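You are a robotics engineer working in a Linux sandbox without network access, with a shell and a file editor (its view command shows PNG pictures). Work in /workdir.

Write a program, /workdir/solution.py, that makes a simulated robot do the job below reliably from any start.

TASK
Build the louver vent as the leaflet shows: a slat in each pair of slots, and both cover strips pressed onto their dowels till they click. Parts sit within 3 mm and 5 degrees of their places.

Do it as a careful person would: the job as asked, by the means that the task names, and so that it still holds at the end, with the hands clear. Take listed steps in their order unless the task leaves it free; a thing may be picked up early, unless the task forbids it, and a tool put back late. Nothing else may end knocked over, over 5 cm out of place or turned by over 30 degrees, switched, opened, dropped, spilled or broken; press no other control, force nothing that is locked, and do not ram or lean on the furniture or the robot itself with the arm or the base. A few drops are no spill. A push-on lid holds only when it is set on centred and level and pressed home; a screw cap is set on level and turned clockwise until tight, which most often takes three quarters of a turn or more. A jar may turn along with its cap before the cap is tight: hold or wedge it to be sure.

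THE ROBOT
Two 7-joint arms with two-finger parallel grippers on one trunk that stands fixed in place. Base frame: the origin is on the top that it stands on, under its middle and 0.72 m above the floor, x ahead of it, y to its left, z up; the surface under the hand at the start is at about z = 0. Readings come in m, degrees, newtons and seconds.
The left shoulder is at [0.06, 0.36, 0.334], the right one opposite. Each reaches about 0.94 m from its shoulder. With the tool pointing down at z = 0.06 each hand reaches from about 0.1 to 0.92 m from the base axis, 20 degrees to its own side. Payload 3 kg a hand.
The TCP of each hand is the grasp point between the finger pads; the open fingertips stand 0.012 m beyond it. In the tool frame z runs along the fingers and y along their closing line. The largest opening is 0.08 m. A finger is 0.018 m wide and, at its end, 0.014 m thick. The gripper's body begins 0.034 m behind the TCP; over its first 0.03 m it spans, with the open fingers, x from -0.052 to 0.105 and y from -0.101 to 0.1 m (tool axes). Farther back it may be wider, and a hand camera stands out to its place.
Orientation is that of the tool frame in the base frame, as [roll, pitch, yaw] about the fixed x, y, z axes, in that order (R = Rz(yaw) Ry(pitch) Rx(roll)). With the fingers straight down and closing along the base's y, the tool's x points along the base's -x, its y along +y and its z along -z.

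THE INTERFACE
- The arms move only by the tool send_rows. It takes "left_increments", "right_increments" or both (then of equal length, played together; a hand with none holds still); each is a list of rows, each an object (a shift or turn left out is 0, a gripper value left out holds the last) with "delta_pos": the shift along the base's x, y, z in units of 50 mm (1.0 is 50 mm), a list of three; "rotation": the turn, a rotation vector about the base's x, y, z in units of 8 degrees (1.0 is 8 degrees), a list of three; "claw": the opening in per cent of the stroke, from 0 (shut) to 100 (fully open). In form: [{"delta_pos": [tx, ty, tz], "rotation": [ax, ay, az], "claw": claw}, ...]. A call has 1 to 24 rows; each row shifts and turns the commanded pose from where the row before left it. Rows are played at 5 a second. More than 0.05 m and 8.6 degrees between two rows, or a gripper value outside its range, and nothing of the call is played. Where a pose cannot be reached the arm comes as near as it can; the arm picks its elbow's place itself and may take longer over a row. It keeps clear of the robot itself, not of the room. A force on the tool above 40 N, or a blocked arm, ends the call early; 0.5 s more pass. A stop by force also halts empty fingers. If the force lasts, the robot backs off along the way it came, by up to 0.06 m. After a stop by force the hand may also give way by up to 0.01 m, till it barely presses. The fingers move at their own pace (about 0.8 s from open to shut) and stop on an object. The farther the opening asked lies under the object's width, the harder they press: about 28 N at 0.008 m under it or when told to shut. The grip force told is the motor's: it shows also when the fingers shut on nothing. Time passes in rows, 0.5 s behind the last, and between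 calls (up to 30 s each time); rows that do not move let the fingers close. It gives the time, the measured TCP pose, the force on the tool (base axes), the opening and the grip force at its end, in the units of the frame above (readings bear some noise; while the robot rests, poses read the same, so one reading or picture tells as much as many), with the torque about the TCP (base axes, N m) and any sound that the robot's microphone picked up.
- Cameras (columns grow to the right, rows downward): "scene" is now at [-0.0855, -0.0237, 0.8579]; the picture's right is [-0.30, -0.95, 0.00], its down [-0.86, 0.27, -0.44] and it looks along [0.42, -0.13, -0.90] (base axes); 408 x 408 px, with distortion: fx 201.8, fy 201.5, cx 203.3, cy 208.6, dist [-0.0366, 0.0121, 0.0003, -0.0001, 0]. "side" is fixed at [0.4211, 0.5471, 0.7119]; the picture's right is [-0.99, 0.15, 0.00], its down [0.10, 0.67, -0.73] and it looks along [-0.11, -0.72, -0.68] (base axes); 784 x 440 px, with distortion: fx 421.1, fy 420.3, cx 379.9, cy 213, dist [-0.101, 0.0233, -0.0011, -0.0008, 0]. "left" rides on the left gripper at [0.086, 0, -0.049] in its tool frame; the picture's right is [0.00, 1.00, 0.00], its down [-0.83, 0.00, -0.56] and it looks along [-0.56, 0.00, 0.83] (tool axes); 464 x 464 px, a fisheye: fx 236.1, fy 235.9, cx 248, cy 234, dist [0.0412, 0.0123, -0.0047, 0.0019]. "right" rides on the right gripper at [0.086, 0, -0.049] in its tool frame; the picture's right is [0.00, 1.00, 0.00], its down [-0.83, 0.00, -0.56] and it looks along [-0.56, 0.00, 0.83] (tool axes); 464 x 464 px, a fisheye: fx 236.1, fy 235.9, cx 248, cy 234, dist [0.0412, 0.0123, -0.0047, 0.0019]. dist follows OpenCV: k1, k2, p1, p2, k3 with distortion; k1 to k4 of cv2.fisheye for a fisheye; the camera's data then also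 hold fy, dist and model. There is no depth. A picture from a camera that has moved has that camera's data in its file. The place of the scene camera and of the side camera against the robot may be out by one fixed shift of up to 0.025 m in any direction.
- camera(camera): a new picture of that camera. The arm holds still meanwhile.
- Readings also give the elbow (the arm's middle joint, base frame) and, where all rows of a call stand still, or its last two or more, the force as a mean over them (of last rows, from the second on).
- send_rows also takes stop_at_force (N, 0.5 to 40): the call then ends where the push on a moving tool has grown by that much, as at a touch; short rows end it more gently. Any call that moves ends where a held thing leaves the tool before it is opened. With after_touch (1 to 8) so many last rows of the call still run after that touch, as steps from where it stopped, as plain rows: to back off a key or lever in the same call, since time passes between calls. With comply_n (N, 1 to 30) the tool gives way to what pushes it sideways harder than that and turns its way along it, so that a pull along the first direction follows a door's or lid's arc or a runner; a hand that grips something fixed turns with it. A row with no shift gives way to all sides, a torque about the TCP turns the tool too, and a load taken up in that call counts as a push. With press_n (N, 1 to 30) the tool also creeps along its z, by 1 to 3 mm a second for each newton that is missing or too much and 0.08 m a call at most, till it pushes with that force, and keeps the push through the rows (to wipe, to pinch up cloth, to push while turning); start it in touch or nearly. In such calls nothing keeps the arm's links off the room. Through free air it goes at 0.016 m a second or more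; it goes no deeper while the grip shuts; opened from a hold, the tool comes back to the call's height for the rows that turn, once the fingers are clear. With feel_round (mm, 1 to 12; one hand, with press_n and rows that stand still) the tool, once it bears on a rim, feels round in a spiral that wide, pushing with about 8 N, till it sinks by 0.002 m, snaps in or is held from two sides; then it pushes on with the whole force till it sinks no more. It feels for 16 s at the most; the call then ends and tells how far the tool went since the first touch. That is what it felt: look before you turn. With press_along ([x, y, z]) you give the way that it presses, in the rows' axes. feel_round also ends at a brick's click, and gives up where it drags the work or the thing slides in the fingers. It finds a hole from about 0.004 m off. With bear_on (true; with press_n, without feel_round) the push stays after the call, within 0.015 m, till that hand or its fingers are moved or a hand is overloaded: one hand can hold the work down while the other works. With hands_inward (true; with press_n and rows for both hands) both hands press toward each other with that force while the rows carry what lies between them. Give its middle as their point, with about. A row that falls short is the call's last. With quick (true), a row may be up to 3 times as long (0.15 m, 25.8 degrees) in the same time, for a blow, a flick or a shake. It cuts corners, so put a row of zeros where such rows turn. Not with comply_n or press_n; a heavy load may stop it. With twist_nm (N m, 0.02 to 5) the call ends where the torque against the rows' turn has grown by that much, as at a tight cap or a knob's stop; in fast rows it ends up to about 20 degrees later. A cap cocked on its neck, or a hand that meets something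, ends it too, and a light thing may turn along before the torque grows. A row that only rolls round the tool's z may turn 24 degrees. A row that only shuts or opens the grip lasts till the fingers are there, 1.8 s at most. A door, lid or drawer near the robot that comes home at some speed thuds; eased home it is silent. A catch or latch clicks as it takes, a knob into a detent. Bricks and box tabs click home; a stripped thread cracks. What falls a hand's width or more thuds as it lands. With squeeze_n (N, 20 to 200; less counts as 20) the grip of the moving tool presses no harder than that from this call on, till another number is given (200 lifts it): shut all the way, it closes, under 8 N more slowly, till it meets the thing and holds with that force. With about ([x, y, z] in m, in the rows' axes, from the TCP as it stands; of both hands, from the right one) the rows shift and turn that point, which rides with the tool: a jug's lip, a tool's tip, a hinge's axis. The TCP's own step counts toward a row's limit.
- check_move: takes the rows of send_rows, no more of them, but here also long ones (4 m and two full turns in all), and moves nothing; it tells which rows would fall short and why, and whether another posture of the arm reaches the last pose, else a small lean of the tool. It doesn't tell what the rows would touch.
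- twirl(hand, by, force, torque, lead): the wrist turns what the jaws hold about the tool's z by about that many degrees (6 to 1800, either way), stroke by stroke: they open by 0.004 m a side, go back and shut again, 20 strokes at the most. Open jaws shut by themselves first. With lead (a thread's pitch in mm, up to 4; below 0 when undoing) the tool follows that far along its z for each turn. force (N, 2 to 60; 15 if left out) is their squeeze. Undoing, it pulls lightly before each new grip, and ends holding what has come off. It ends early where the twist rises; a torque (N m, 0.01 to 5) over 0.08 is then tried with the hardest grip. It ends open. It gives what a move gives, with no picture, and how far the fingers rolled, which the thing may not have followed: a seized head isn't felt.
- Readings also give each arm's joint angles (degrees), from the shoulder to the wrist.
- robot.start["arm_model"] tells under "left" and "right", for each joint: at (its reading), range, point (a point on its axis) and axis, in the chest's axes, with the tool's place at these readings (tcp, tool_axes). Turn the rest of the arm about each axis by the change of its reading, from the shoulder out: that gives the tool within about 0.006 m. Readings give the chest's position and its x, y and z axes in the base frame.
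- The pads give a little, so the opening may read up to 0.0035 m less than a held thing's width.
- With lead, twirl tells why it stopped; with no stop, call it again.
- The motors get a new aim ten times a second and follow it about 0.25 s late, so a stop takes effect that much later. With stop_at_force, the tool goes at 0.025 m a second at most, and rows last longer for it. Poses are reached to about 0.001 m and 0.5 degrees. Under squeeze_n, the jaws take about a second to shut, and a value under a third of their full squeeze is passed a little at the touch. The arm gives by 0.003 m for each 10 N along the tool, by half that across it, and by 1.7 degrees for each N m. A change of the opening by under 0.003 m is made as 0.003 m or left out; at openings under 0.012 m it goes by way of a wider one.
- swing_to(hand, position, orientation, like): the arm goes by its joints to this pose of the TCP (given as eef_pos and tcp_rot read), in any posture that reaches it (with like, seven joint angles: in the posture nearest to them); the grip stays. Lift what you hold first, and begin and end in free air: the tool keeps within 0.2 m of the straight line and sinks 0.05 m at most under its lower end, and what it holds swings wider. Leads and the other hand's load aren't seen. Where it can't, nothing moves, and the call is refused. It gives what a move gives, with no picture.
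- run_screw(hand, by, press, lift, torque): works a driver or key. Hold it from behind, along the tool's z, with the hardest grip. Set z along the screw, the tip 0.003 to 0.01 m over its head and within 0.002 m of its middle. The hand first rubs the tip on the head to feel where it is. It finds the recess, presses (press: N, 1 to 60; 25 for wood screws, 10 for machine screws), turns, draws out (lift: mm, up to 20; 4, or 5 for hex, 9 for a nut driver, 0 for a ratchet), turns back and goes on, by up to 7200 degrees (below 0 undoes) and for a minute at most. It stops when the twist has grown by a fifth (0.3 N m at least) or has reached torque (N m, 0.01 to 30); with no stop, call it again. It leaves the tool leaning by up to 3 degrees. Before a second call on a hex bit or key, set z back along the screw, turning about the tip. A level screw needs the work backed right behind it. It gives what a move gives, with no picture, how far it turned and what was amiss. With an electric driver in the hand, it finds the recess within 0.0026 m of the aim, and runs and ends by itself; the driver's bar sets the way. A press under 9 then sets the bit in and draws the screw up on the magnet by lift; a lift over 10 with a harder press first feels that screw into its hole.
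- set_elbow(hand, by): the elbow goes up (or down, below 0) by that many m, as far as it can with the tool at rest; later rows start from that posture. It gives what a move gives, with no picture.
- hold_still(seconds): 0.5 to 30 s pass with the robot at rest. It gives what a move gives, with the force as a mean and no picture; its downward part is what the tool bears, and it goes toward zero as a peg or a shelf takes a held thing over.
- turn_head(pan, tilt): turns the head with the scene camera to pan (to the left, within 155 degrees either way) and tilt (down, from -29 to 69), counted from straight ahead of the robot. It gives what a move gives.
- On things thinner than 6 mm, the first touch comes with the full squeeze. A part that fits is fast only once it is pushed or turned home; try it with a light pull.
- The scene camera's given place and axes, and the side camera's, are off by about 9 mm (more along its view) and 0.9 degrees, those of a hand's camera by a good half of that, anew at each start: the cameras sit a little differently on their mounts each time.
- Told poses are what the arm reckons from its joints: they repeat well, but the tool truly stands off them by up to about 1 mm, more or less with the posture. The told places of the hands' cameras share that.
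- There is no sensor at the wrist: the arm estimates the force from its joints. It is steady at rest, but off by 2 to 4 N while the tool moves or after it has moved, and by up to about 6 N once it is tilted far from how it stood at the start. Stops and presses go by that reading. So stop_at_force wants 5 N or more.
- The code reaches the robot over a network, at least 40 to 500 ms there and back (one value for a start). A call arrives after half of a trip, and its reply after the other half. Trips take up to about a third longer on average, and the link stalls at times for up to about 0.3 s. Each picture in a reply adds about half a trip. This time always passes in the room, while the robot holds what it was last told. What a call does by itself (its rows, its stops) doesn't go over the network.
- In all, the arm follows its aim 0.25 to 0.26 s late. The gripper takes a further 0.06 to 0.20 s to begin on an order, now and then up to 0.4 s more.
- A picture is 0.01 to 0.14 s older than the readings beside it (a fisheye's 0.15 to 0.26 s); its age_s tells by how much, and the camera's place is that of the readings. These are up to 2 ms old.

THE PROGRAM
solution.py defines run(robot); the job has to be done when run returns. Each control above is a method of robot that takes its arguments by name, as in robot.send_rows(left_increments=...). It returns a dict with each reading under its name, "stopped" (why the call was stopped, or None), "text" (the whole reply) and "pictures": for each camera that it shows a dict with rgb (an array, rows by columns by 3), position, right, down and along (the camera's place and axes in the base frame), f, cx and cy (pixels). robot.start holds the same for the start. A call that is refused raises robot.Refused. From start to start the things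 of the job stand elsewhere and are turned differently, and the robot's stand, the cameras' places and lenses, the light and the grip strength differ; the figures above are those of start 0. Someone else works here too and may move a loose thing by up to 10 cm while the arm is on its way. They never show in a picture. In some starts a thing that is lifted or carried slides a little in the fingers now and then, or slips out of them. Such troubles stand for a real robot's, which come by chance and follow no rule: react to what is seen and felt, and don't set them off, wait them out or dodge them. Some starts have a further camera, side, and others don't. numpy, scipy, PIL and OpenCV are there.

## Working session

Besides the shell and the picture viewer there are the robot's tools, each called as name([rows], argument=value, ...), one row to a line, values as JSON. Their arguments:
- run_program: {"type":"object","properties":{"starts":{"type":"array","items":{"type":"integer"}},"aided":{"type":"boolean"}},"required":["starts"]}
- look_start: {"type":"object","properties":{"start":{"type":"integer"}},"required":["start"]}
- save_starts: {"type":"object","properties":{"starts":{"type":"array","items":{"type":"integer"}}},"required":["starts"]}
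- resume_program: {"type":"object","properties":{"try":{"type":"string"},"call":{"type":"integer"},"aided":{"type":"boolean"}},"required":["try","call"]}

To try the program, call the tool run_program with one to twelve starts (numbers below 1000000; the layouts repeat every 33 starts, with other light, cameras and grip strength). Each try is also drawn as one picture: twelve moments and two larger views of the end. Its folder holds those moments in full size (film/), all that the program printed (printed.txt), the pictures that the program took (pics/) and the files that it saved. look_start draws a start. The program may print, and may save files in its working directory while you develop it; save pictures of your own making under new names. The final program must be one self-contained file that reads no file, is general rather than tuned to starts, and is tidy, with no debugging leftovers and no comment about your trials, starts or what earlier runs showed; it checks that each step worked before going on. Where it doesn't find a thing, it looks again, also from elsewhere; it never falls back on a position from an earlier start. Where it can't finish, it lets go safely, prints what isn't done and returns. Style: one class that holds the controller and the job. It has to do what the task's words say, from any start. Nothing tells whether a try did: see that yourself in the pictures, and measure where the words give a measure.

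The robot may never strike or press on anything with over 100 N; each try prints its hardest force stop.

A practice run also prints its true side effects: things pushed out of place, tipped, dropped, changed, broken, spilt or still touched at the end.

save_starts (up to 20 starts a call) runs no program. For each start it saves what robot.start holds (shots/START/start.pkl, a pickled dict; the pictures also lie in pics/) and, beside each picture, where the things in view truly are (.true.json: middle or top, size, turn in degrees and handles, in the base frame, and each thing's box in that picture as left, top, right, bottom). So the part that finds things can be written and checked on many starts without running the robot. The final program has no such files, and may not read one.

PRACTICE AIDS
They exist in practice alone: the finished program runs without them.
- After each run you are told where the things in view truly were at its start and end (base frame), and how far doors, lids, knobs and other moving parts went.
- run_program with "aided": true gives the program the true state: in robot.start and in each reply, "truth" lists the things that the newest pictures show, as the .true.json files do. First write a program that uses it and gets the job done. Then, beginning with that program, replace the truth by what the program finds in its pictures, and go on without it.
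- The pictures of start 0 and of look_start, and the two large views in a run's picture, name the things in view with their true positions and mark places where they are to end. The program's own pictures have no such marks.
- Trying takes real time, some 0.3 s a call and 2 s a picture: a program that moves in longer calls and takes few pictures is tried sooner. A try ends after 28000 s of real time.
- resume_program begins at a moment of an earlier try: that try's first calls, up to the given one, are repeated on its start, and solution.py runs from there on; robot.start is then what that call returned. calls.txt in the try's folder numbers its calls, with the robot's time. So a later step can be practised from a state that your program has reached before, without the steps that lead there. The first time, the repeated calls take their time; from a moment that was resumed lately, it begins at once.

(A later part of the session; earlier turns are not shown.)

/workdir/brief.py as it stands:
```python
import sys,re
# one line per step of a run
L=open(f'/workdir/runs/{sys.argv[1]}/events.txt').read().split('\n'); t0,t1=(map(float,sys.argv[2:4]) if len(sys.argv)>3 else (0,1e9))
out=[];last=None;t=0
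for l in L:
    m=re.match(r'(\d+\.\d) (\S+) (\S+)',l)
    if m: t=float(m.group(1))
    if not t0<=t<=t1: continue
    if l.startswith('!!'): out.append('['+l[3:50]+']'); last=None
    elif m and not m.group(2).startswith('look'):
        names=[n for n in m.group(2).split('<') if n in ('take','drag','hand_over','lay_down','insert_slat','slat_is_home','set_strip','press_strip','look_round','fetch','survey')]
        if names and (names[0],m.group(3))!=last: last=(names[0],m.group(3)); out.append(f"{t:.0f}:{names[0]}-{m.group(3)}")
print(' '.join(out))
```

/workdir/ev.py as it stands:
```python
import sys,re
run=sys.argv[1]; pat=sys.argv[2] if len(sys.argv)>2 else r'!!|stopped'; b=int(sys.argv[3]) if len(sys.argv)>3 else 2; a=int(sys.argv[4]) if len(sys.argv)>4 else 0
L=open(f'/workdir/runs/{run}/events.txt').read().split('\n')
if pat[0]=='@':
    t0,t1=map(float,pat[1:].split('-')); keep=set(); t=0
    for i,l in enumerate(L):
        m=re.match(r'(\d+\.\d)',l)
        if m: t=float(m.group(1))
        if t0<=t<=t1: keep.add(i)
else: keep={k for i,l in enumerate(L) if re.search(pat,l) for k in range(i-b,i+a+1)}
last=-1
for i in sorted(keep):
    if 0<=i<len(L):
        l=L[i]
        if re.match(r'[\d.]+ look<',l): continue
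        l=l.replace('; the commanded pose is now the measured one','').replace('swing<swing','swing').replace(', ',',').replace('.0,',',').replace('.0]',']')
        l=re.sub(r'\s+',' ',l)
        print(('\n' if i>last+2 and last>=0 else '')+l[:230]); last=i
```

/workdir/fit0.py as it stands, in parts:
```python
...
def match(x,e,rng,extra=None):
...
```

run_program(starts=[12,19,15,18,20,21,22,24,25,26,27,29], aided=true)

```text
start 12: the program ran to its end; ended at 464 s after 387 calls; force stops 0; side effects: none; picture: runs/033_start12/film.png
truly, at the start (base frame, m): louver slat middle [0.477, 0.421, 0.031], turned -57.0 degrees; louver slat middle [0.498, 0.387, 0.031], turned -57.0 degrees; louver slat middle [0.52, 0.353, 0.031], turned -57.0 degrees; louver slat middle [0.541, 0.32, 0.031], turned -57.0 degrees; louver slat middle [0.41, -0.261, 0.031], turned -57.0 degrees; louver slat middle [0.432, -0.294, 0.031], turned -57.0 degrees; louver slat middle [0.454, -0.327, 0.031], turned -57.0 degrees; louver slat middle [0.476, -0.361, 0.031], turned -57.0 degrees; louver slat middle [0.498, -0.394, 0.031], turned -57.0 degrees; cover strip middle [0.127, 0.045, 0.006], turned 73.0 degrees; cover strip middle [0.225, -0.001, 0.006], turned -90.0 degrees; slat stand middle [0.454, -0.327, 0.012], turned 33.0 degrees; slat stand middle [0.509, 0.37, 0.012], turned 33.0 degrees; leaflet middle [0.668, -0.014, 0.133], turned -89.0 degrees; spring clamp middle [0.701, 0.486, 0.012], turned -98.0 degrees; folding rule middle [0.68, -0.45, 0.017], turned -80.0 degrees
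truly, at the end (base frame, m): louver slat middle [0.395, 0.076, 0.02], turned -90.0 degrees; louver slat middle [0.395, 0.048, 0.02], turned -90.0 degrees; louver slat middle [0.395, 0.02, 0.02], turned -90.0 degrees; louver slat middle [0.395, -0.008, 0.02], turned -90.0 degrees; louver slat middle [0.395, -0.092, 0.02], turned -90.0 degrees; louver slat middle [0.395, -0.064, 0.02], turned -90.0 degrees; louver slat middle [0.395, -0.036, 0.02], turned -90.0 degrees; louver slat middle [0.395, 0.132, 0.02], turned -90.0 degrees; louver slat middle [0.395, 0.104, 0.02], turned -90.0 degrees; cover strip middle [0.312, 0.02, 0.042], turned -90.0 degrees; cover strip middle [0.478, 0.02, 0.042], turned -90.0 degrees
empty [] covers 2 forced 0

start 19: the program ran to its end; ended at 540 s after 391 calls; force stops 0; side effects: none; picture: runs/033_start19/film.png
truly, at the start (base frame, m): louver slat middle [0.509, 0.356, 0.031], turned -52.0 degrees; louver slat middle [0.534, 0.325, 0.031], turned -52.0 degrees; louver slat middle [0.558, 0.293, 0.031], turned -52.0 degrees; louver slat middle [0.583, 0.261, 0.031], turned -52.0 degrees; louver slat middle [0.437, -0.292, 0.031], turned -112.0 degrees; louver slat middle [0.422, -0.329, 0.031], turned -112.0 degrees; louver slat middle [0.407, -0.366, 0.031], turned -112.0 degrees; louver slat middle [0.392, -0.403, 0.031], turned -112.0 degrees; louver slat middle [0.378, -0.44, 0.031], turned -112.0 degrees; cover strip middle [0.148, 0.057, 0.006], turned 94.0 degrees; cover strip middle [0.276, 0.035, 0.006], turned 85.0 degrees; slat stand middle [0.546, 0.309, 0.012], turned 38.0 degrees; leaflet middle [0.701, -0.045, 0.133], turned -86.0 degrees; louver frame middle [0.445, -0.03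, 0.023], turned -90.0 degrees; slat stand middle [0.407, -0.366, 0.012], turned -22.0 degrees; folding rule middle [0.73, -0.5, 0.017], turned -80.0 degrees
truly, at the end (base frame, m): louver slat middle [0.446, -0.002, 0.02], turned -90.0 degrees; louver slat middle [0.445, -0.03, 0.02], turned -90.0 degrees; louver slat middle [0.445, -0.058, 0.02], turned -90.0 degrees; louver slat middle [0.445, 0.026, 0.02], turned -90.0 degrees; louver slat middle [0.445, -0.142, 0.02], turned -90.0 degrees; louver slat middle [0.446, -0.114, 0.02], turned -90.0 degrees; louver slat middle [0.445, -0.086, 0.02], turned -90.0 degrees; louver slat middle [0.445, 0.054, 0.02], turned -90.0 degrees; louver slat middle [0.445, 0.082, 0.02], turned -90.0 degrees; cover strip middle [0.362, -0.03, 0.042], turned 90.0 degrees; cover strip middle [0.528, -0.03, 0.042], turned 90.0 degrees
empty [] covers 2 forced 0

start 15: the program ran to its end; ended at 981 s after 817 calls; force stops 0; side effects: none; picture: runs/033_start15/film.png
truly, at the start (base frame, m): louver slat middle [0.33, 0.429, 0.031], turned -124.0 degrees; louver slat middle [0.308, 0.395, 0.031], turned -124.0 degrees; louver slat middle [0.286, 0.362, 0.031], turned -124.0 degrees; louver slat middle [0.264, 0.329, 0.031], turned -124.0 degrees; louver slat middle [0.419, -0.268, 0.031], turned -67.0 degrees; louver slat middle [0.435, -0.305, 0.031], turned -67.0 degrees; louver slat middle [0.451, -0.341, 0.031], turned -67.0 degrees; louver slat middle [0.466, -0.378, 0.031], turned -67.0 degrees; louver slat middle [0.482, -0.415, 0.031], turned -67.0 degrees; cover strip middle [0.126, 0.116, 0.006], turned 106.0 degrees; cover strip middle [0.221, 0.047, 0.006], turned -89.0 degrees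; leaflet middle [0.635, 0.065, 0.133], turned -90.0 degrees; slat stand middle [0.451, -0.341, 0.012], turned 23.0 degrees; folding rule middle [0.68, -0.45, 0.017], turned -80.0 degrees; louver frame middle [0.395, 0.02, 0.023], turned -90.0 degrees
truly, at the end (base frame, m): louver slat middle [0.394, 0.133, 0.02], turned -90.0 degrees; louver slat middle [0.395, 0.077, 0.02], turned -90.0 degrees; louver slat middle [0.395, 0.049, 0.02], turned 90.0 degrees; louver slat middle [0.394, 0.105, 0.02], turned -90.0 degrees; louver slat middle [0.395, -0.091, 0.02], turned -90.0 degrees; louver slat middle [0.395, -0.063, 0.02], turned -90.0 degrees; louver slat middle [0.395, 0.021, 0.02], turned -90.0 degrees; louver slat middle [0.396, -0.007, 0.02], turned -90.0 degrees; louver slat middle [0.395, -0.035, 0.02], turned -90.0 degrees; cover strip middle [0.126, 0.116, 0.006], turned 106.0 degrees; cover strip middle [0.478, 0.021, 0.042], turned -90.0 degrees
Not finished, a cover strip would not go on: 0 slats and 1 cover strips are not in place.
empty [] covers 1 forced 0 83s entered x; 176s entered x; 267s entered x; 496s entered x; 593s swing failed right [0.264 0.331 0.125]; 595s swing failed right [0.264 0.331 0.125]; 595s travel x; 660s swing failed right [0.265 0.329 0.125]

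start 18: the program ran to its end; ended at 916 s after 698 calls; force stops 1, the hardest at 40 N; side effects: none; picture: runs/033_start18/film.png
truly, at the start (base frame, m): louver slat middle [0.568, 0.331, 0.031], turned -105.0 degrees; louver slat middle [0.557, 0.292, 0.031], turned -105.0 degrees; louver slat middle [0.546, 0.254, 0.031], turned -105.0 degrees; louver slat middle [0.536, 0.215, 0.031], turned -105.0 degrees; louver slat middle [0.432, -0.343, 0.031], turned -122.0 degrees; louver slat middle [0.411, -0.377, 0.031], turned -122.0 degrees; louver slat middle [0.39, -0.411, 0.031], turned -122.0 degrees; louver slat middle [0.37, -0.445, 0.031], turned -122.0 degrees; louver slat middle [0.349, -0.479, 0.031], turned -122.0 degrees; cover strip middle [0.144, 0.034, 0.006], turned 113.0 degrees; cover strip middle [0.257, -0.104, 0.006], turned -90.0 degrees; slat stand middle [0.39, -0.411, 0.012], turned -32.0 degrees; leaflet middle [0.7, -0.127, 0.133], turned -89.0 degrees; folding rule middle [0.73, -0.5, 0.017], turned -80.0 degrees; louver frame middle [0.445, -0.03, 0.023], turned -90.0 degrees; slat stand middle [0.552, 0.273, 0.012], turned -15.0 degrees
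truly, at the end (base frame, m): louver slat middle [0.445, -0.03, 0.02], turned -90.0 degrees; louver slat middle [0.445, -0.058, 0.02], turned -90.0 degrees; louver slat middle [0.445, -0.086, 0.02], turned -90.0 degrees; louver slat middle [0.445, -0.114, 0.02], turned -90.0 degrees; louver slat middle [0.445, -0.142, 0.02], turned -90.0 degrees; louver slat middle [0.445, -0.002, 0.02], turned -90.0 degrees; louver slat middle [0.445, 0.026, 0.02], turned -90.0 degrees; louver slat middle [0.445, 0.054, 0.02], turned -90.0 degrees; louver slat middle [0.445, 0.082, 0.02], turned -90.0 degrees; cover strip middle [0.362, -0.03, 0.042], turned 90.0 degrees; cover strip middle [0.528, -0.03, 0.042], turned -90.0 degrees
empty [] covers 2 forced 0 824s HIT move<press_strip<build_strips; 845s press_strip x

start 20: the program ran to its end; ended at 564 s after 380 calls; force stops 1, the hardest at 40 N; side effects: none; picture: runs/033_start20/film.png
truly, at the start (base frame, m): louver slat middle [0.39, 0.451, 0.031], turned -119.0 degrees; louver slat middle [0.37, 0.416, 0.031], turned -119.0 degrees; louver slat middle [0.35, 0.381, 0.031], turned -119.0 degrees; louver slat middle [0.331, 0.346, 0.031], turned -119.0 degrees; louver slat middle [0.412, -0.229, 0.031], turned -82.0 degrees; louver slat middle [0.418, -0.268, 0.031], turned -82.0 degrees; louver slat middle [0.423, -0.308, 0.031], turned -82.0 degrees; louver slat middle [0.428, -0.348, 0.031], turned -82.0 degrees; louver slat middle [0.434, -0.387, 0.031], turned -82.0 degrees; cover strip middle [0.149, -0.022, 0.006], turned 77.0 degrees; cover strip middle [0.262, -0.073, 0.006], turned 78.0 degrees; leaflet middle [0.701, 0.09, 0.133], turned -89.0 degrees; slat stand middle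 [0.423, -0.308, 0.012], turned 8.0 degrees; louver frame middle [0.445, 0.07, 0.023], turned -90.0 degrees; slat stand middle [0.36, 0.399, 0.012], turned -29.0 degrees; folding rule middle [0.73, -0.4, 0.017], turned -80.0 degrees
truly, at the end (base frame, m): louver slat middle [0.444, 0.155, 0.02], turned -90.0 degrees; louver slat middle [0.444, 0.183, 0.02], turned -90.0 degrees; louver slat middle [0.445, 0.127, 0.02], turned -90.0 degrees; louver slat middle [0.445, 0.099, 0.02], turned -90.0 degrees; louver slat middle [0.445, -0.041, 0.02], turned -90.0 degrees; louver slat middle [0.445, -0.013, 0.02], turned -90.0 degrees; louver slat middle [0.445, 0.015, 0.02], turned -90.0 degrees; louver slat middle [0.445, 0.043, 0.02], turned -90.0 degrees; louver slat middle [0.445, 0.071, 0.02], turned -90.0 degrees; cover strip middle [0.528, 0.071, 0.042], turned 90.0 degrees; cover strip middle [0.362, 0.07, 0.042], turned 90.0 degrees
empty [] covers 2 forced 0 558s HIT move<lift_off<press_strip

start 21: the program ran to its end; ended at 550 s after 385 calls; force stops 0; side effects: none; picture: runs/033_start21/film.png
truly, at the start (base frame, m): louver slat middle [0.434, 0.395, 0.031], turned -74.0 degrees; louver slat middle [0.445, 0.357, 0.031], turned -74.0 degrees; louver slat middle [0.456, 0.318, 0.031], turned -74.0 degrees; louver slat middle [0.467, 0.28, 0.031], turned -74.0 degrees; louver slat middle [0.416, -0.32, 0.031], turned -77.0 degrees; louver slat middle [0.425, -0.359, 0.031], turned -77.0 degrees; louver slat middle [0.433, -0.398, 0.031], turned -77.0 degrees; louver slat middle [0.442, -0.437, 0.031], turned -77.0 degrees; louver slat middle [0.45, -0.476, 0.031], turned -77.0 degrees; cover strip middle [0.137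, 0.027, 0.006], turned -103.0 degrees; cover strip middle [0.28, -0.056, 0.006], turned -93.0 degrees; leaflet middle [0.704, -0.002, 0.133], turned -91.0 degrees; slat stand middle [0.433, -0.398, 0.012], turned 13.0 degrees; louver frame middle [0.445, -0.03, 0.023], turned -90.0 degrees; folding rule middle [0.73, -0.5, 0.017], turned -80.0 degrees; slat stand middle [0.45, 0.338, 0.012], turned 16.0 degrees
truly, at the end (base frame, m): louver slat middle [0.445, 0.083, 0.02], turned -90.0 degrees; louver slat middle [0.446, 0.055, 0.02], turned -90.0 degrees; louver slat middle [0.445, -0.029, 0.02], turned -90.0 degrees; louver slat middle [0.445, -0.085, 0.02], turned -90.0 degrees; louver slat middle [0.445, -0.141, 0.02], turned -90.0 degrees; louver slat middle [0.445, -0.113, 0.02], turned -90.0 degrees; louver slat middle [0.445, -0.057, 0.02], turned -90.0 degrees; louver slat middle [0.445, 0.027, 0.02], turned -90.0 degrees; louver slat middle [0.445, -0.001, 0.02], turned -90.0 degrees; cover strip middle [0.528, -0.03, 0.042], turned -90.0 degrees; cover strip middle [0.362, -0.029, 0.042], turned -90.0 degrees
empty [] covers 2 forced 0

start 22: the program ran to its end; ended at 902 s after 717 calls; force stops 0; side effects: none; picture: runs/033_start22/film.png
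truly, at the start (base frame, m): louver slat middle [0.34, 0.433, 0.031], turned -103.0 degrees; louver slat middle [0.331, 0.395, 0.031], turned -103.0 degrees; louver slat middle [0.322, 0.356, 0.031], turned -103.0 degrees; louver slat middle [0.313, 0.317, 0.031], turned -103.0 degrees; louver slat middle [0.405, -0.27, 0.031], turned -102.0 degrees; louver slat middle [0.397, -0.309, 0.031], turned -102.0 degrees; louver slat middle [0.389, -0.348, 0.031], turned -102.0 degrees; louver slat middle [0.38, -0.387, 0.031], turned -102.0 degrees; louver slat middle [0.372, -0.427, 0.031], turned -102.0 degrees; cover strip middle [0.133, 0.004, 0.006], turned -80.0 degrees; cover strip middle [0.227, 0.022, 0.006], turned -86.0 degrees; leaflet middle [0.673, 0.057, 0.133], turned -91.0 degrees; folding rule middle [0.68, -0.45, 0.017], turned -80.0 degrees; slat stand middle [0.389, -0.348, 0.012], turned -12.0 degrees; louver frame middle [0.395, 0.02, 0.023], turned -90.0 degrees
truly, at the end (base frame, m): louver slat middle [0.395, 0.133, 0.02], turned -90.0 degrees; louver slat middle [0.395, 0.077, 0.02], turned -90.0 degrees; louver slat middle [0.395, 0.021, 0.02], turned -90.0 degrees; louver slat middle [0.395, -0.007, 0.02], turned -90.0 degrees; louver slat middle [0.395, -0.091, 0.02], turned -90.0 degrees; louver slat middle [0.395, -0.063, 0.02], turned -90.0 degrees; louver slat middle [0.395, -0.035, 0.02], turned -90.0 degrees; louver slat middle [0.395, 0.049, 0.02], turned -90.0 degrees; louver slat middle [0.395, 0.105, 0.02], turned -90.0 degrees; cover strip middle [0.312, 0.021, 0.042], turned -90.0 degrees; cover strip middle [0.478, 0.02, 0.042], turned -90.0 degrees
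empty [] covers 2 forced 0 80s entered x; 207s entered x; 295s entered x; 564s entered x; 794s take x; 801s locate_strip x; 824s SLIP

start 24: the program ran to its end; ended at 592 s after 458 calls; force stops 1, the hardest at 40 N; side effects: none; picture: runs/033_start24/film.png
truly, at the start (base frame, m): louver slat middle [0.575, 0.391, 0.031], turned -120.0 degrees; louver slat middle [0.555, 0.357, 0.031], turned -120.0 degrees; louver slat middle [0.535, 0.322, 0.031], turned -120.0 degrees; louver slat middle [0.515, 0.288, 0.031], turned -120.0 degrees; louver slat middle [0.344, -0.278, 0.031], turned -83.0 degrees; louver slat middle [0.349, -0.318, 0.031], turned -83.0 degrees; louver slat middle [0.354, -0.358, 0.031], turned -83.0 degrees; louver slat middle [0.359, -0.397, 0.031], turned -83.0 degrees; louver slat middle [0.364, -0.437, 0.031], turned -83.0 degrees; cover strip middle [0.149, 0.096, 0.006], turned -106.0 degrees; cover strip middle [0.255, -0.024, 0.006], turned -87.0 degrees; leaflet middle [0.692, -0.075, 0.133], turned -89.0 degrees; louver frame middle [0.445, -0.03, 0.023], turned -90.0 degrees; slat stand middle [0.545, 0.34, 0.012], turned -30.0 degrees; slat stand middle [0.354, -0.358, 0.012], turned 7.0 degrees; folding rule middle [0.73, -0.5, 0.017], turned -80.0 degrees
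truly, at the end (base frame, m): louver slat middle [0.445, 0.027, 0.02], turned -90.0 degrees; louver slat middle [0.445, -0.001, 0.02], turned -90.0 degrees; louver slat middle [0.445, -0.029, 0.02], turned -90.0 degrees; louver slat middle [0.445, -0.057, 0.02], turned -90.0 degrees; louver slat middle [0.445, -0.141, 0.02], turned -90.0 degrees; louver slat middle [0.445, -0.113, 0.02], turned -90.0 degrees; louver slat middle [0.445, -0.085, 0.02], turned -90.0 degrees; louver slat middle [0.445, 0.083, 0.02], turned -90.0 degrees; louver slat middle [0.445, 0.055, 0.02], turned -90.0 degrees; cover strip middle [0.362, -0.029, 0.042], turned -90.0 degrees; cover strip middle [0.528, -0.029, 0.042], turned -90.0 degrees
empty [] covers 2 forced 0 349s SLIP; 477s SLIP; 480s take x; 587s HIT move<lift_off<press_strip

start 25: the program ran to its end; ended at 576 s after 395 calls; force stops 0; side effects: none; picture: runs/033_start25/film.png
truly, at the start (base frame, m): louver slat middle [0.379, 0.345, 0.031], turned -130.0 degrees; louver slat middle [0.354, 0.315, 0.031], turned -130.0 degrees; louver slat middle [0.328, 0.284, 0.031], turned -130.0 degrees; louver slat middle [0.302, 0.253, 0.031], turned -130.0 degrees; louver slat middle [0.337, -0.275, 0.031], turned -96.0 degrees; louver slat middle [0.333, -0.315, 0.031], turned -96.0 degrees; louver slat middle [0.328, -0.355, 0.031], turned -96.0 degrees; louver slat middle [0.324, -0.394, 0.031], turned -96.0 degrees; louver slat middle [0.32, -0.434, 0.031], turned -96.0 degrees; cover strip middle [0.158, 0.116, 0.006], turned 71.0 degrees; cover strip middle [0.259, -0.009, 0.006], turned -89.0 degrees; leaflet middle [0.716, -0.06, 0.133], turned -88.0 degrees; louver frame middle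 [0.445, -0.03, 0.023], turned -90.0 degrees; folding rule middle [0.73, -0.5, 0.017], turned -80.0 degrees; slat stand middle [0.328, -0.355, 0.012], turned -6.0 degrees; spring clamp middle [0.751, 0.436, 0.012], turned -98.0 degrees
truly, at the end (base frame, m): louver slat middle [0.445, 0.055, 0.02], turned 90.0 degrees; louver slat middle [0.445, 0.027, 0.02], turned 90.0 degrees; louver slat middle [0.445, -0.001, 0.02], turned 90.0 degrees; louver slat middle [0.445, -0.029, 0.02], turned 90.0 degrees; louver slat middle [0.445, -0.141, 0.02], turned -90.0 degrees; louver slat middle [0.445, -0.113, 0.02], turned -90.0 degrees; louver slat middle [0.445, -0.085, 0.02], turned -90.0 degrees; louver slat middle [0.445, -0.057, 0.02], turned -90.0 degrees; louver slat middle [0.445, 0.083, 0.02], turned -90.0 degrees; cover strip middle [0.362, -0.03, 0.042], turned 90.0 degrees; cover strip middle [0.528, -0.029, 0.042], turned -90.0 degrees
empty [] covers 2 forced 0

start 26: the program ran to its end; ended at 716 s after 542 calls; force stops 0; side effects: none; picture: runs/033_start26/film.png
truly, at the start (base frame, m): louver slat middle [0.431, 0.385, 0.031], turned -84.0 degrees; louver slat middle [0.435, 0.345, 0.031], turned -84.0 degrees; louver slat middle [0.439, 0.305, 0.031], turned -84.0 degrees; louver slat middle [0.443, 0.265, 0.031], turned -84.0 degrees; louver slat middle [0.35, -0.293, 0.031], turned -113.0 degrees; louver slat middle [0.335, -0.33, 0.031], turned -113.0 degrees; louver slat middle [0.319, -0.366, 0.031], turned -113.0 degrees; louver slat middle [0.303, -0.403, 0.031], turned -113.0 degrees; louver slat middle [0.288, -0.44, 0.031], turned -113.0 degrees; cover strip middle [0.163, -0.038, 0.006], turned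 -97.0 degrees; cover strip middle [0.271, -0.064, 0.006], turned -95.0 degrees; slat stand middle [0.319, -0.366, 0.012], turned -23.0 degrees; leaflet middle [0.692, -0.122, 0.133], turned -95.0 degrees; louver frame middle [0.445, -0.03, 0.023], turned -90.0 degrees; slat stand middle [0.437, 0.325, 0.012], turned 6.0 degrees; spring clamp middle [0.751, 0.436, 0.012], turned -98.0 degrees
truly, at the end (base frame, m): louver slat middle [0.445, 0.026, 0.02], turned -90.0 degrees; louver slat middle [0.445, -0.002, 0.02], turned -90.0 degrees; louver slat middle [0.444, -0.03, 0.02], turned -90.0 degrees; louver slat middle [0.444, -0.058, 0.02], turned -90.0 degrees; louver slat middle [0.445, -0.142, 0.02], turned -90.0 degrees; louver slat middle [0.445, -0.114, 0.02], turned -90.0 degrees; louver slat middle [0.445, -0.086, 0.02], turned -90.0 degrees; louver slat middle [0.444, 0.054, 0.02], turned -90.0 degrees; louver slat middle [0.445, 0.082, 0.02], turned -90.0 degrees; cover strip middle [0.362, -0.031, 0.042], turned -90.0 degrees; cover strip middle [0.528, -0.03, 0.042], turned -90.0 degrees
empty [] covers 2 forced 0 347s swing failed left [ 0.275 -0.429  0.125]; 349s swing failed left [ 0.275 -0.429  0.125]; 349s travel x; 372s swing failed left [ 0.269 -0.43   0.125]; 377s swing failed left [ 0.269 -0.43   0.125]; 377s travel x; 440s entered x; 492s swing failed left [ 0.271 -0.431  0.125]

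start 27: the program ran to its end; ended at 543 s after 396 calls; force stops 0; side effects: none; picture: runs/033_start27/film.png
truly, at the start (base frame, m): louver slat middle [0.285, 0.356, 0.031], turned -73.0 degrees; louver slat middle [0.296, 0.318, 0.031], turned -73.0 degrees; louver slat middle [0.308, 0.28, 0.031], turned -73.0 degrees; louver slat middle [0.319, 0.241, 0.031], turned -73.0 degrees; louver slat middle [0.46, -0.346, 0.031], turned -121.0 degrees; louver slat middle [0.44, -0.38, 0.031], turned -121.0 degrees; louver slat middle [0.419, -0.415, 0.031], turned -121.0 degrees; louver slat middle [0.398, -0.449, 0.031], turned -121.0 degrees; louver slat middle [0.377, -0.483, 0.031], turned -121.0 degrees; cover strip middle [0.179, -0.058, 0.006], turned -79.0 degrees; cover strip middle [0.263, -0.074, 0.006], turned -94.0 degrees; slat stand middle [0.419, -0.415, 0.012], turned -31.0 degrees; leaflet middle [0.713, 0.059, 0.133], turned -87.0 degrees; folding rule middle [0.73, -0.5, 0.017], turned -80.0 degrees; louver frame middle [0.445, -0.03, 0.023], turned -90.0 degrees; spring clamp middle [0.751, 0.436, 0.012], turned -98.0 degrees
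truly, at the end (base frame, m): louver slat middle [0.445, -0.002, 0.02], turned -90.0 degrees; louver slat middle [0.445, -0.03, 0.02], turned -90.0 degrees; louver slat middle [0.445, -0.058, 0.02], turned -90.0 degrees; louver slat middle [0.444, -0.086, 0.02], turned -90.0 degrees; louver slat middle [0.445, -0.142, 0.02], turned -90.0 degrees; louver slat middle [0.444, -0.114, 0.02], turned -90.0 degrees; louver slat middle [0.444, 0.026, 0.02], turned -90.0 degrees; louver slat middle [0.444, 0.054, 0.02], turned -90.0 degrees; louver slat middle [0.444, 0.082, 0.02], turned -90.0 degrees; cover strip middle [0.361, -0.03, 0.042], turned -90.0 degrees; cover strip middle [0.527, -0.03, 0.042], turned -90.0 degrees
empty [] covers 2 forced 0 52s swing failed right [0.372 0.287 0.22 ]; 55s swing failed right [0.372 0.287 0.22 ]; 55s travel x

start 29: the program ran to its end; ended at 688 s after 512 calls; force stops 0; side effects: none; picture: runs/033_start29/film.png
truly, at the start (base frame, m): louver slat middle [0.496, 0.448, 0.031], turned -114.0 degrees; louver slat middle [0.48, 0.411, 0.031], turned -114.0 degrees; louver slat middle [0.463, 0.375, 0.031], turned -114.0 degrees; louver slat middle [0.447, 0.338, 0.031], turned -114.0 degrees; louver slat middle [0.346, -0.218, 0.031], turned -113.0 degrees; louver slat middle [0.331, -0.255, 0.031], turned -113.0 degrees; louver slat middle [0.315, -0.292, 0.031], turned -113.0 degrees; louver slat middle [0.3, -0.329, 0.031], turned -113.0 degrees; louver slat middle [0.284, -0.365, 0.031], turned -113.0 degrees; cover strip middle [0.147, 0.039, 0.006], turned -84.0 degrees; cover strip middle [0.257, 0.182, 0.006], turned 87.0 degrees; slat stand middle [0.471, 0.393, 0.012], turned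 -24.0 degrees; leaflet middle [0.704, 0.143, 0.133], turned -87.0 degrees; louver frame middle [0.445, 0.07, 0.023], turned -90.0 degrees; folding rule middle [0.73, -0.4, 0.017], turned -80.0 degrees; slat stand middle [0.315, -0.292, 0.012], turned -23.0 degrees
truly, at the end (base frame, m): louver slat middle [0.445, 0.071, 0.02], turned -90.0 degrees; louver slat middle [0.445, 0.099, 0.02], turned -90.0 degrees; louver slat middle [0.445, 0.127, 0.02], turned -90.0 degrees; louver slat middle [0.444, 0.155, 0.02], turned -90.0 degrees; louver slat middle [0.444, -0.041, 0.02], turned -90.0 degrees; louver slat middle [0.445, -0.013, 0.02], turned -90.0 degrees; louver slat middle [0.445, 0.015, 0.02], turned -90.0 degrees; louver slat middle [0.445, 0.043, 0.02], turned -90.0 degrees; louver slat middle [0.444, 0.183, 0.02], turned -90.0 degrees; cover strip middle [0.362, 0.07, 0.042], turned -90.0 degrees; cover strip middle [0.528, 0.07, 0.042], turned 90.0 degrees
empty [] covers 2 forced 0 160s entered x; 218s take x; 262s swing failed left [ 0.371 -0.319  0.22 ]; 265s swing failed left [ 0.371 -0.319  0.22 ]; 265s travel x; 564s SLIP
```

```bash
cd /workdir && for s in 15 22 26 29 18; do echo "== $s"; python3 brief.py 033_start$s | sed 's/\[\[.it found no way there; nothing moved.\]\]//g; s/slat_is_home/home/g; s/insert_slat/ins/g; s/[0-9]*:fetch-. //g'; done; python3 ev.py 033_start15 @900-985 | cut -c1-200 | tail -40
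```

```text
== 15
2:survey-l 4:survey-r 39:look_round-r 45:look_round-l 59:take-l 75:ins-l [entered x] 85:ins-l 89:lay_down-l 99:look_round-r [stray#18] 130:survey-r 133:look_round-r 138:look_round-l 152:take-l 168:ins-l [entered x] 178:ins-l 182:lay_down-l 191:look_round-r [stray#29] 221:survey-r 224:look_round-r 230:look_round-l 243:take-l 259:ins-l [entered x] 269:ins-l 273:lay_down-l 282:look_round-r [stray#40] 315:survey-r 318:look_round-r 324:look_round-l 338:take-l 353:ins-l 366:home-l 373:take-l 386:ins-l 398:home-l 411:take-r 424:ins-r 434:home-r 442:take-r 456:ins-r 469:home-r 477:take-r 491:ins-r [entered x] 498:ins-r 503:lay_down-r 513:look_round-r [stray#67] 540:survey-r 543:look_round-r 549:look_round-l 565:take-r 578:ins-r 591:home-r [swing failed right [0.264 0.331 0.125]]  [swing failed right [0.264 0.331 0.125]]  [travel x] 598:survey-r 601:look_round-l 605:look_round-r 621:take-r 642:ins-r 658:home-r [swing failed right [0.265 0.329 0.125]]  [swing failed right [0.265 0.329 0.125]]  [travel x] 665:survey-r 668:look_round-r 673:look_round-l [swing failed right [0.264 0.331 0.125]]  [swing failed right [0.264 0.331 0.125]]  [travel x] 686:look_round-r [stray#91] 703:survey-r 706:look_round-r 711:look_round-l 728:take-r 741:ins-r 754:home-r [swing failed right [0.264 0.334 0.125]]  [swing failed right [0.264 0.334 0.125]]  [travel x] 762:survey-r 765:look_round-r 770:look_round-l [swing failed right [0.264 0.331 0.125]]  [swing failed right [0.264 0.331 0.125]]  [travel x] 784:look_round-r [stray#106] 801:survey-r 803:look_round-r 809:look_round-l 825:take-r 841:ins-r 852:home-r 864:take-l 880:ins-l 893:home-l 904:take-r 917:set_strip-r 930:press_strip-r [travel x] [travel x] [swing failed right [0.107 0.18  0.125]]  [swing failed right [0.107 0.18  0.125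]]  [travel x] [swing failed right [0.148 0.18  0.125]]  [swing failed right [0.145 0.175 0.125]]  [travel x] [travel x] [swing failed right [0.133 0.194 0.125]]  [swing failed right [0.131 0.194 0.125]]  [travel x] [swing failed right [0.118 0.209 0.125]]  [swing failed right [0.123 0.201 0.125]]  [travel x] [swing failed right [0.118 0.209 0.125]]  [swing failed right [0.123 0.201 0.125]]  [travel x] [travel x] [travel x] [swing failed right [0.107 0.18  0.125]]  [swing failed right [0.107 0.18  0.125]]  [travel x] [swing failed right [0.148 0.18  0.125]]  [swing failed right [0.145 0.175 0.125]]  [travel x]
== 22
2:survey-l 4:survey-r 39:look_round-r 44:look_round-l 60:take-l 72:ins-l [entered x] 82:ins-l 86:lay_down-l 92:look_round-r [stray#18] 125:survey-r 128:look_round-r 134:look_round-l 149:take-l 164:ins-l 177:home-l 184:take-l 199:ins-l [entered x] 210:ins-l 213:lay_down-l 222:look_round-r [stray#33] 255:survey-r 258:look_round-r 264:look_round-l 279:take-l 291:ins-l [entered x] 297:ins-l 301:lay_down-l 307:look_round-r [stray#44] 342:survey-r 345:look_round-r 350:look_round-l 365:take-l 377:ins-l 390:home-l 398:take-l 410:ins-l 426:home-l 439:take-r 452:ins-r 461:home-r 470:take-r 486:ins-r 499:home-r 506:take-r 523:ins-r 532:home-r 542:take-r 560:ins-r [entered x] 566:ins-r 571:lay_down-r 578:look_round-l [stray#76] 604:survey-l 607:look_round-r 612:look_round-l 628:take-r 643:ins-r 656:home-r 663:take-r 680:ins-r 693:home-r 705:take-l 718:ins-l 730:home-l 739:take-l 751:set_strip-l 764:press_strip-l 786:take-r [take x] [locate_strip x] 805:survey-r 815:take-r [SLIP] 825:look_round-l [stray#103] 865:take-r 878:set_strip-r 887:press_strip-r
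== 26
2:survey-l 4:survey-r 40:look_round-l 48:look_round-r 65:take-l 80:ins-l 91:home-l 102:take-l 117:ins-l 127:home-l 134:take-l 149:ins-l 159:home-l 172:take-r 185:ins-r 194:home-r 203:take-r 216:ins-r 229:home-r 238:take-r 256:ins-r 269:home-r 280:take-l 294:ins-l 306:home-l 318:take-l 332:ins-l 345:home-l [swing failed left [ 0.275 -0.429  0.125]]  [swing failed left [ 0.275 -0.429  0.125]]  [travel x] 353:survey-l 356:look_round-l 362:look_round-r [swing failed left [ 0.269 -0.43   0.125]]  [swing failed left [ 0.269 -0.43   0.125]]  [travel x] 378:look_round-r [stray#50] 400:survey-r 403:look_round-l 409:look_round-r 421:take-r 436:ins-r [entered x] 443:ins-r 449:lay_down-r 456:look_round-r [stray#60] 474:survey-r 477:look_round-l 482:look_round-r [swing failed left [ 0.271 -0.431  0.125]]  [swing failed left [ 0.271 -0.431  0.125]]  [travel x] 504:survey-l 507:look_round-l 512:look_round-r [swing failed left [ 0.276 -0.431  0.125]]  [swing failed left [ 0.276 -0.431  0.125]]  [travel x] 529:look_round-r [stray#71] 551:survey-r 554:look_round-l 560:look_round-r 572:take-r 587:ins-r 600:home-r 608:take-r 621:set_strip-r 651:press_strip-r 674:take-l 690:set_strip-l 701:press_strip-l
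== 29
2:survey-l 4:survey-r 44:look_round-r 48:look_round-l 66:take-l 79:ins-l 92:home-l 100:take-l 113:ins-l 126:home-l 138:take-l 152:ins-l [entered x] 162:ins-l 167:lay_down-l 175:look_round-r [stray#26] 206:take-r [take x] 220:look_round-r [stray#30] 251:survey-r 255:look_round-l [swing failed left [ 0.371 -0.319  0.22 ]]  265:look_round-l [swing failed left [ 0.371 -0.319  0.22 ]]  [travel x] 276:take-l 294:ins-l 308:home-l 316:take-l 334:ins-l 348:home-l 357:take-l 371:ins-l 381:home-l 391:take-l 409:ins-l 423:home-l 432:take-l 449:ins-l 459:home-l 468:take-l 486:ins-l 500:home-l 509:take-l 526:ins-l 540:home-l 551:take-r [SLIP] 565:look_round-r [stray#66] 592:take-r 610:set_strip-r 623:press_strip-r 644:take-r 657:set_strip-r 672:press_strip-r
== 18
2:survey-l 4:survey-r 40:look_round-l 48:look_round-r 64:take-r 76:ins-r 89:home-r 98:take-r 113:ins-r 124:home-r 133:take-r 151:ins-r 164:home-r 177:take-l 191:ins-l 203:home-l 212:take-l 226:ins-l 232:lay_down-l 244:look_round-l [stray#33] 273:survey-l 276:look_round-r 281:look_round-l 298:take-l 315:ins-l 329:home-l 340:take-r 357:ins-r 367:home-r 376:take-r 389:ins-r 402:home-r 411:take-r 428:ins-r 439:home-r 448:take-r 462:ins-r 470:lay_down-r 480:look_round-r [stray#59] 501:survey-r 504:look_round-l 510:look_round-r 522:take-r 540:ins-r 548:lay_down-r 558:look_round-r [stray#69] 579:survey-r 582:look_round-l 588:look_round-r 600:take-r 615:ins-r 630:lay_down-r 640:look_round-r [stray#79] 660:survey-r 663:look_round-l 668:look_round-r 681:take-r 695:ins-r 708:home-r 721:take-l 733:set_strip-l 744:press_strip-l 767:take-r 781:set_strip-r 799:press_strip-r [HIT move<press_strip<build_strips] 825:press_strip-r [press_strip x] 846:look_round-r [stray#95] 872:take-l 887:set_strip-l 901:press_strip-l
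!! swing failed right [0.131 0.194 0.125]
!! ['it found no way there; nothing moved']
!! travel x
962.2 grip<fetch<fetch_strip r [128.8,193.9,124.5] [-179.9,0.1,105.9] F=[1.3,0.8,-0.6] o=0.0339 q=[77,20,6,126,-3,34,-201] 
!! swing failed right [0.118 0.209 0.125]
!! ['it found no way there; nothing moved']
!! swing failed right [0.123 0.201 0.125]
!! ['it found no way there; nothing moved']
!! travel x
963.4 grip<fetch<fetch_strip r [128.8,193.9,124.6] [-179.9,0.1,105.8] F=[1.3,1,-0.6] o=0.0339 q=[77,20,6,126,-3,34,-201] 
!! swing failed right [0.118 0.209 0.125]
!! ['it found no way there; nothing moved']
!! swing failed right [0.123 0.201 0.125]
!! ['it found no way there; nothing moved']
!! travel x
964.6 grip<fetch<fetch_strip r [128.8,193.9,124.5] [-179.9,0.1,105.8] F=[1.1,1,-0.7] o=0.0339 q=[77,20,6,126,-3,34,-201] 
965.6 swing<travel<fetch r [112.1,161.2,124.8] [180,0,105.8] F=[1.4,1,-1.1] o=0.0339 q=[80,16,4,133,-2,32,-200] 
966.8 move<travel<fetch r [112.3,160.5,91.6] [-179.9,0.1,105.8] F=[1.3,-0.1,-0.2] o=0.0339 q=[80,20,4,132,-3,28,-199] ["right hand out of reach,approached as far as the arm can: row 3 (row 3: the arm 
!! travel x
967.8 grip<fetch<fetch_strip r [112.2,160.4,91.6] [-179.9,0.1,105.9] F=[1.6,-0.1,0.1] o=0.0339 q=[80,20,4,132,-3,28,-199] 
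969.0 move<withdraw<travel r [112.1,160,125] [-179.9,0.1,105.8] F=[2.8,0.3,0] o=0.0339 q=[78,16,6,133,-3,32,-200] 
970.1 swing<travel<fetch r [167.2,160.4,125.1] [-179.8,10,105.9] F=[-0.1,1.2,0.2] o=0.0339 q=[79,20,1,124,-6,46,-202] 
970.9 move<travel<fetch r [143.4,160.3,125.4] [-179.9,10,105.9] F=[2.3,0.6,-0.2] o=0.0339 q=[80,19,2,125,-6,45,-199] ['right hand out of reach,approached as far as the arm can: row 1 (row 1: the arm w
!! travel x
971.9 grip<fetch<fetch_strip r [143.7,160.3,125.3] [-179.9,10,106] F=[2.4,0.7,-0.3] o=0.0339 q=[80,19,2,125,-6,45,-199] 
973.1 move<withdraw<travel r [179.1,160,124.9] [-179.8,10,106] F=[0.1,2.4,0.6] o=0.0339 q=[77,20,1,124,-7,46,-203] 
!! swing failed right [0.107 0.18 0.125]
!! ['it found no way there; nothing moved']
974.1 swing<travel<fetch r [143.1,170.6,125.2] [179.9,5.2,105.8] F=[1.7,-0.8,0.5] o=0.0339 q=[78,19,4,126,-5,40,-200] 
!! swing failed right [0.107 0.18 0.125]
!! ['it found no way there; nothing moved']
!! travel x
975.2 grip<fetch<fetch_strip r [142.7,170.6,125.2] [180,5.3,105.8] F=[2,-0.7,0.4] o=0.0339 q=[78,19,4,126,-5,40,-200] 
!! swing failed right [0.148 0.18 0.125]
!! ['it found no way there; nothing moved']
!! swing failed right [0.145 0.175 0.125]
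!! ['it found no way there; nothing moved']
!! travel x
980.9 swing<park<run r [339.4,-359.4,500.1] [-180,-20.1,179.8] F=[1.5,-1.1,0.3] o=0.0339 q=[0,-35,0,125,0,110,0] 
```

```bash
cd /workdir && grep -h "out of reach" runs/03*/events.txt | sed 's/.*\[.\(right\|left\) hand out of reach/\1/' | cut -c1-220 | sort | uniq -c | sort -rn | head -8; python3 - <<'E'
import re,glob
rows=[]
for f in sorted(glob.glob('/workdir/runs/0[23]*/events.txt')):
    for l in open(f):
        m=re.match(r'[\d.]+ swing<\S+ (\w) \[(.*?)\] \[(.*?)\].*q=\[(.*?)\]',l)
        if m:
            p=[float(x) for x in m[2].split(',')]; s=1 if m[1]=='r' else -1
            if p[1]*s>230 and p[2]<400: rows.append((round(p[0]),round(p[1]*s),round(p[2]),'ok',m[1],m[3],m[4],f.split('/')[3]))
        m=re.match(r'!! swing failed (\w)\w+ \[(.*?)\]',l)
        if m:
            p=[float(x)*1e3 for x in m[2].split()]; s=1 if m[1]=='r' else -1
            rows.append((round(p[0]),round(p[1]*s),round(p[2]),'FAIL',m[1],'','',f.split('/')[3]))
seen=set()
for r in sorted(rows):
    k=(r[0]//15,r[1]//15,r[2]//20,r[3])
    if k not in seen and r[0]<420: seen.add(k); print(*r)
E
```

```text
      2 right, approached as far as the arm can: row 3 (row 3: the arm would meet the robot's body; short by 0.018 m and 0.0 degrees)"]
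      2 right, approached as far as the arm can: row 1 (row 1: the arm would meet the other arm; short by 0.005 m and 0.0 degrees)']
      1 right, approached as far as the arm can: row 5 (row 5: the arm is stretched; short by 0.005 m and 0.0 degrees)']
      1 right, approached as far as the arm can: row 1 (row 1: the arm would meet the other arm; short by 0.01 m and 0.0 degrees)']
      1 left, approached as far as the arm can: row 3 (row 3: the arm is stretched; short by 0.009 m and 0.0 degrees)']
107 180 125 FAIL r   033_start15
118 209 125 FAIL r   033_start15
123 201 125 FAIL r   033_start15
131 194 125 FAIL r   033_start15
145 175 125 FAIL r   033_start15
148 180 125 FAIL r   033_start15
233 328 160 ok r 179.9, -19.9, 179.9 71, 43, 0, 80, 21, 65, 62 033_start15
264 331 125 FAIL r   033_start15
265 329 125 FAIL r   033_start15
269 430 125 FAIL l   033_start26
271 431 125 FAIL l   033_start26
272 325 125 ok r -179.9, -6.0, 147.0 71, 43, 1, 87, 7, 49, 100 033_start15
283 364 124 ok l -180.0, -0.1, 156.2 73, 52, 0, 70, 0, 58, 49 033_start29
285 340 160 ok r -179.8, -20.1, 179.7 67, 50, 1, 67, 19, 71, 61 032_start17
286 355 124 ok r 179.9, -0.2, -162.0 72, 50, 1, 73, -1, 57, 55 033_start27
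286 363 125 ok r -180.0, -0.1, -33.1 71, 52, 2, 70, -2, 58, -73 033_start15
298 316 125 ok r 180.0, -0.1, -162.1 70, 43, 1, 85, -1, 52, 53 033_start27
298 398 125 ok l -179.9, -6.0, -24.0 72, 59, 3, 58, -9, 59, -127 033_start26
300 -100 253 FAIL r   021_start1
303 254 124 ok r 179.9, 0.0, -39.1 70, 34, -2, 102, 2, 44, -73 033_start25
306 279 125 ok r 179.9, 0.1, -162.1 68, 38, 1, 95, -1, 47, 52 033_start27
308 393 124 ok r -179.9, 0.1, 147.0 72, 63, 0, 49, 0, 68, 105 033_start15
312 320 125 ok r -180.0, 0.0, 167.8 69, 45, 1, 82, -1, 53, 82 033_start22
316 230 125 ok l -179.8, -0.1, -0.2 64, 32, 3, 106, -2, 43, -112 020_start1
316 290 125 ok l -179.7, 0.0, -23.9 66, 40, 3, 91, -3, 49, -134 033_start29
316 345 124 ok l -179.9, 0.0, -179.8 69, 50, 2, 73, -2, 57, 71 022_start1
316 415 125 ok l -179.9, -18.0, -24.0 73, 59, 2, 60, -20, 51, -119 032_start8
317 269 125 ok l -179.9, -0.1, 0.0 66, 37, 3, 96, -2, 47, -111 020_start1
318 270 125 ok l 179.6, 0.1, -179.9 67, 37, 1, 96, -1, 47, 69 021_start1
318 292 160 ok r -179.8, -20.1, 179.9 64, 43, 1, 79, 19, 68, 56 033_start29
318 306 124 ok l 180.0, 0.1, -0.2 66, 43, 3, 86, -2, 51, -110 022_start1
318 340 125 ok r -179.8, -0.2, -99.2 68, 49, 2, 75, -2, 56, -10 032_start17
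319 246 125 ok r 180.0, -0.2, -161.9 67, 34, 0, 102, 0, 44, 48 033_start27
320 364 125 ok l -179.9, 0.2, -23.9 68, 55, 3, 64, -3, 61, -132 033_start26
320 396 126 ok r -179.9, -5.9, 9.1 71, 62, 2, 52, -8, 63, -114 032_start17
322 316 124 ok r 179.9, -0.2, -140.9 68, 45, 1, 82, 0, 53, 30 032_start14
323 328 220 ok r -179.9, -20.2, -180.0 63, 48, 3, 62, 16, 79, 60 033_start15
330 282 125 ok r 179.9, 0.0, -39.1 66, 40, 1, 91, -1, 49, -73 033_start25
332 345 125 ok r 179.8, -0.1, 150.1 70, 51, -1, 71, 1, 58, 98 033_start20
332 394 125 ok r -180.0, 0.1, 164.7 70, 68, 1, 41, -2, 71, 86 033_start22
333 313 124 ok l -179.8, -0.3, -5.8 65, 45, 4, 82, -4, 53, -116 033_start25
336 385 125 ok l -179.9, -5.9, -20.8 70, 59, 1, 58, -6, 59, -127 032_start8
337 328 125 ok l -179.7, 0.0, -23.9 65, 49, 4, 76, -4, 56, -134 033_start26
337 341 125 ok r -180.0, 0.0, -99.0 67, 51, 2, 71, -1, 58, -12 032_start17
345 232 125 ok l 179.8, -0.2, 174.4 64, 34, 0, 102, 0, 44, 59 029_start10
345 319 125 ok r -179.8, 0.1, -170.9 67, 47, 0, 78, 0, 55, 58 032_start17
346 288 125 ok r 179.9, 0.0, -138.0 65, 42, 2, 88, -1, 50, 25 032_start14
346 343 125 FAIL r   032_start17
346 358 125 ok r -179.7, 0.2, 162.0 68, 56, 0, 62, 0, 62, 87 021_start3
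348 338 125 ok r -179.9, 0.0, -108.2 67, 51, 1, 71, -1, 58, -4 032_start17
349 282 125 ok r -179.8, 0.1, -171.1 66, 41, 0, 89, 0, 50, 57 032_start17
351 380 125 ok r -179.9, 0.0, 149.9 68, 64, 0, 48, 0, 68, 99 033_start20
353 312 125 ok r -180.0, 0.0, -38.9 66, 47, 1, 79, -1, 54, -74 033_start25
365 312 125 ok l -175.0, -0.2, -1.7 65, 50, 2, 71, -4, 63, -114 022_start1
366 358 124 ok l -179.8, -0.1, 29.9 66, 58, 2, 58, -2, 64, -82 032_start11
371 256 126 ok r -179.9, -0.1, -141.1 62, 39, 1, 93, -1, 48, 25 032_start14
371 319 220 FAIL l   033_start29
372 287 220 FAIL r   033_start27
375 340 220 FAIL r   032_start17
381 345 126 ok r 180.0, 0.0, -38.8 66, 56, -2, 62, 2, 62, -76 033_start25
391 344 125 ok l 179.9, 0.1, -11.9 63, 57, 3, 60, -3, 63, -126 033_start22
392 232 124 ok r -179.9, -0.2, -137.9 60, 37, 1, 96, -1, 47, 19 032_start14
392 271 125 ok l -180.0, -0.1, -12.0 60, 43, 3, 86, -2, 51, -128 033_start22
392 307 125 ok l -179.9, -0.1, -12.0 61, 49, 4, 75, -4, 56, -127 033_start22
394 268 125 ok l -179.9, -0.2, 24.0 60, 42, 2, 87, -2, 51, -93 033_start15
394 329 124 ok r 152.4, -18.3, 42.7 70, 54, 1, 69, -39, 62, -127 032_start12
396 294 125 ok l -179.9, -0.2, 33.0 61, 47, 2, 79, -2, 54, -83 032_start12
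397 232 160 ok r -179.9, -19.9, 179.8 55, 41, 2, 83, 17, 68, 49 029_start10
398 362 125 ok l 180.0, -5.8, -21.1 64, 60, 3, 57, -8, 60, -132 033_start19
412 233 124 ok l 179.9, 0.1, -174.0 59, 39, 0, 94, 0, 48, 66 033_start20
414 284 220 ok r -179.8, -20.1, 179.6 56, 50, 2, 58, 15, 83, 54 033_start25
415 280 160 ok l 179.9, -20.0, 179.8 56, 52, 2, 63, 16, 77, 52 021_start3
416 269 125 ok l 179.9, 0.1, -173.8 59, 45, 2, 83, -2, 52, 68 033_start20
416 336 125 ok l -179.7, -0.1, -3.0 62, 59, 2, 57, -2, 64, -119 032_start2
417 298 125 ok l 179.7, -0.1, 177.1 61, 50, 1, 73, -1, 57, 59 032_start2
418 322 125 ok l 180.0, -0.1, -168.0 62, 55, 1, 64, -1, 61, 75 033_start21
```

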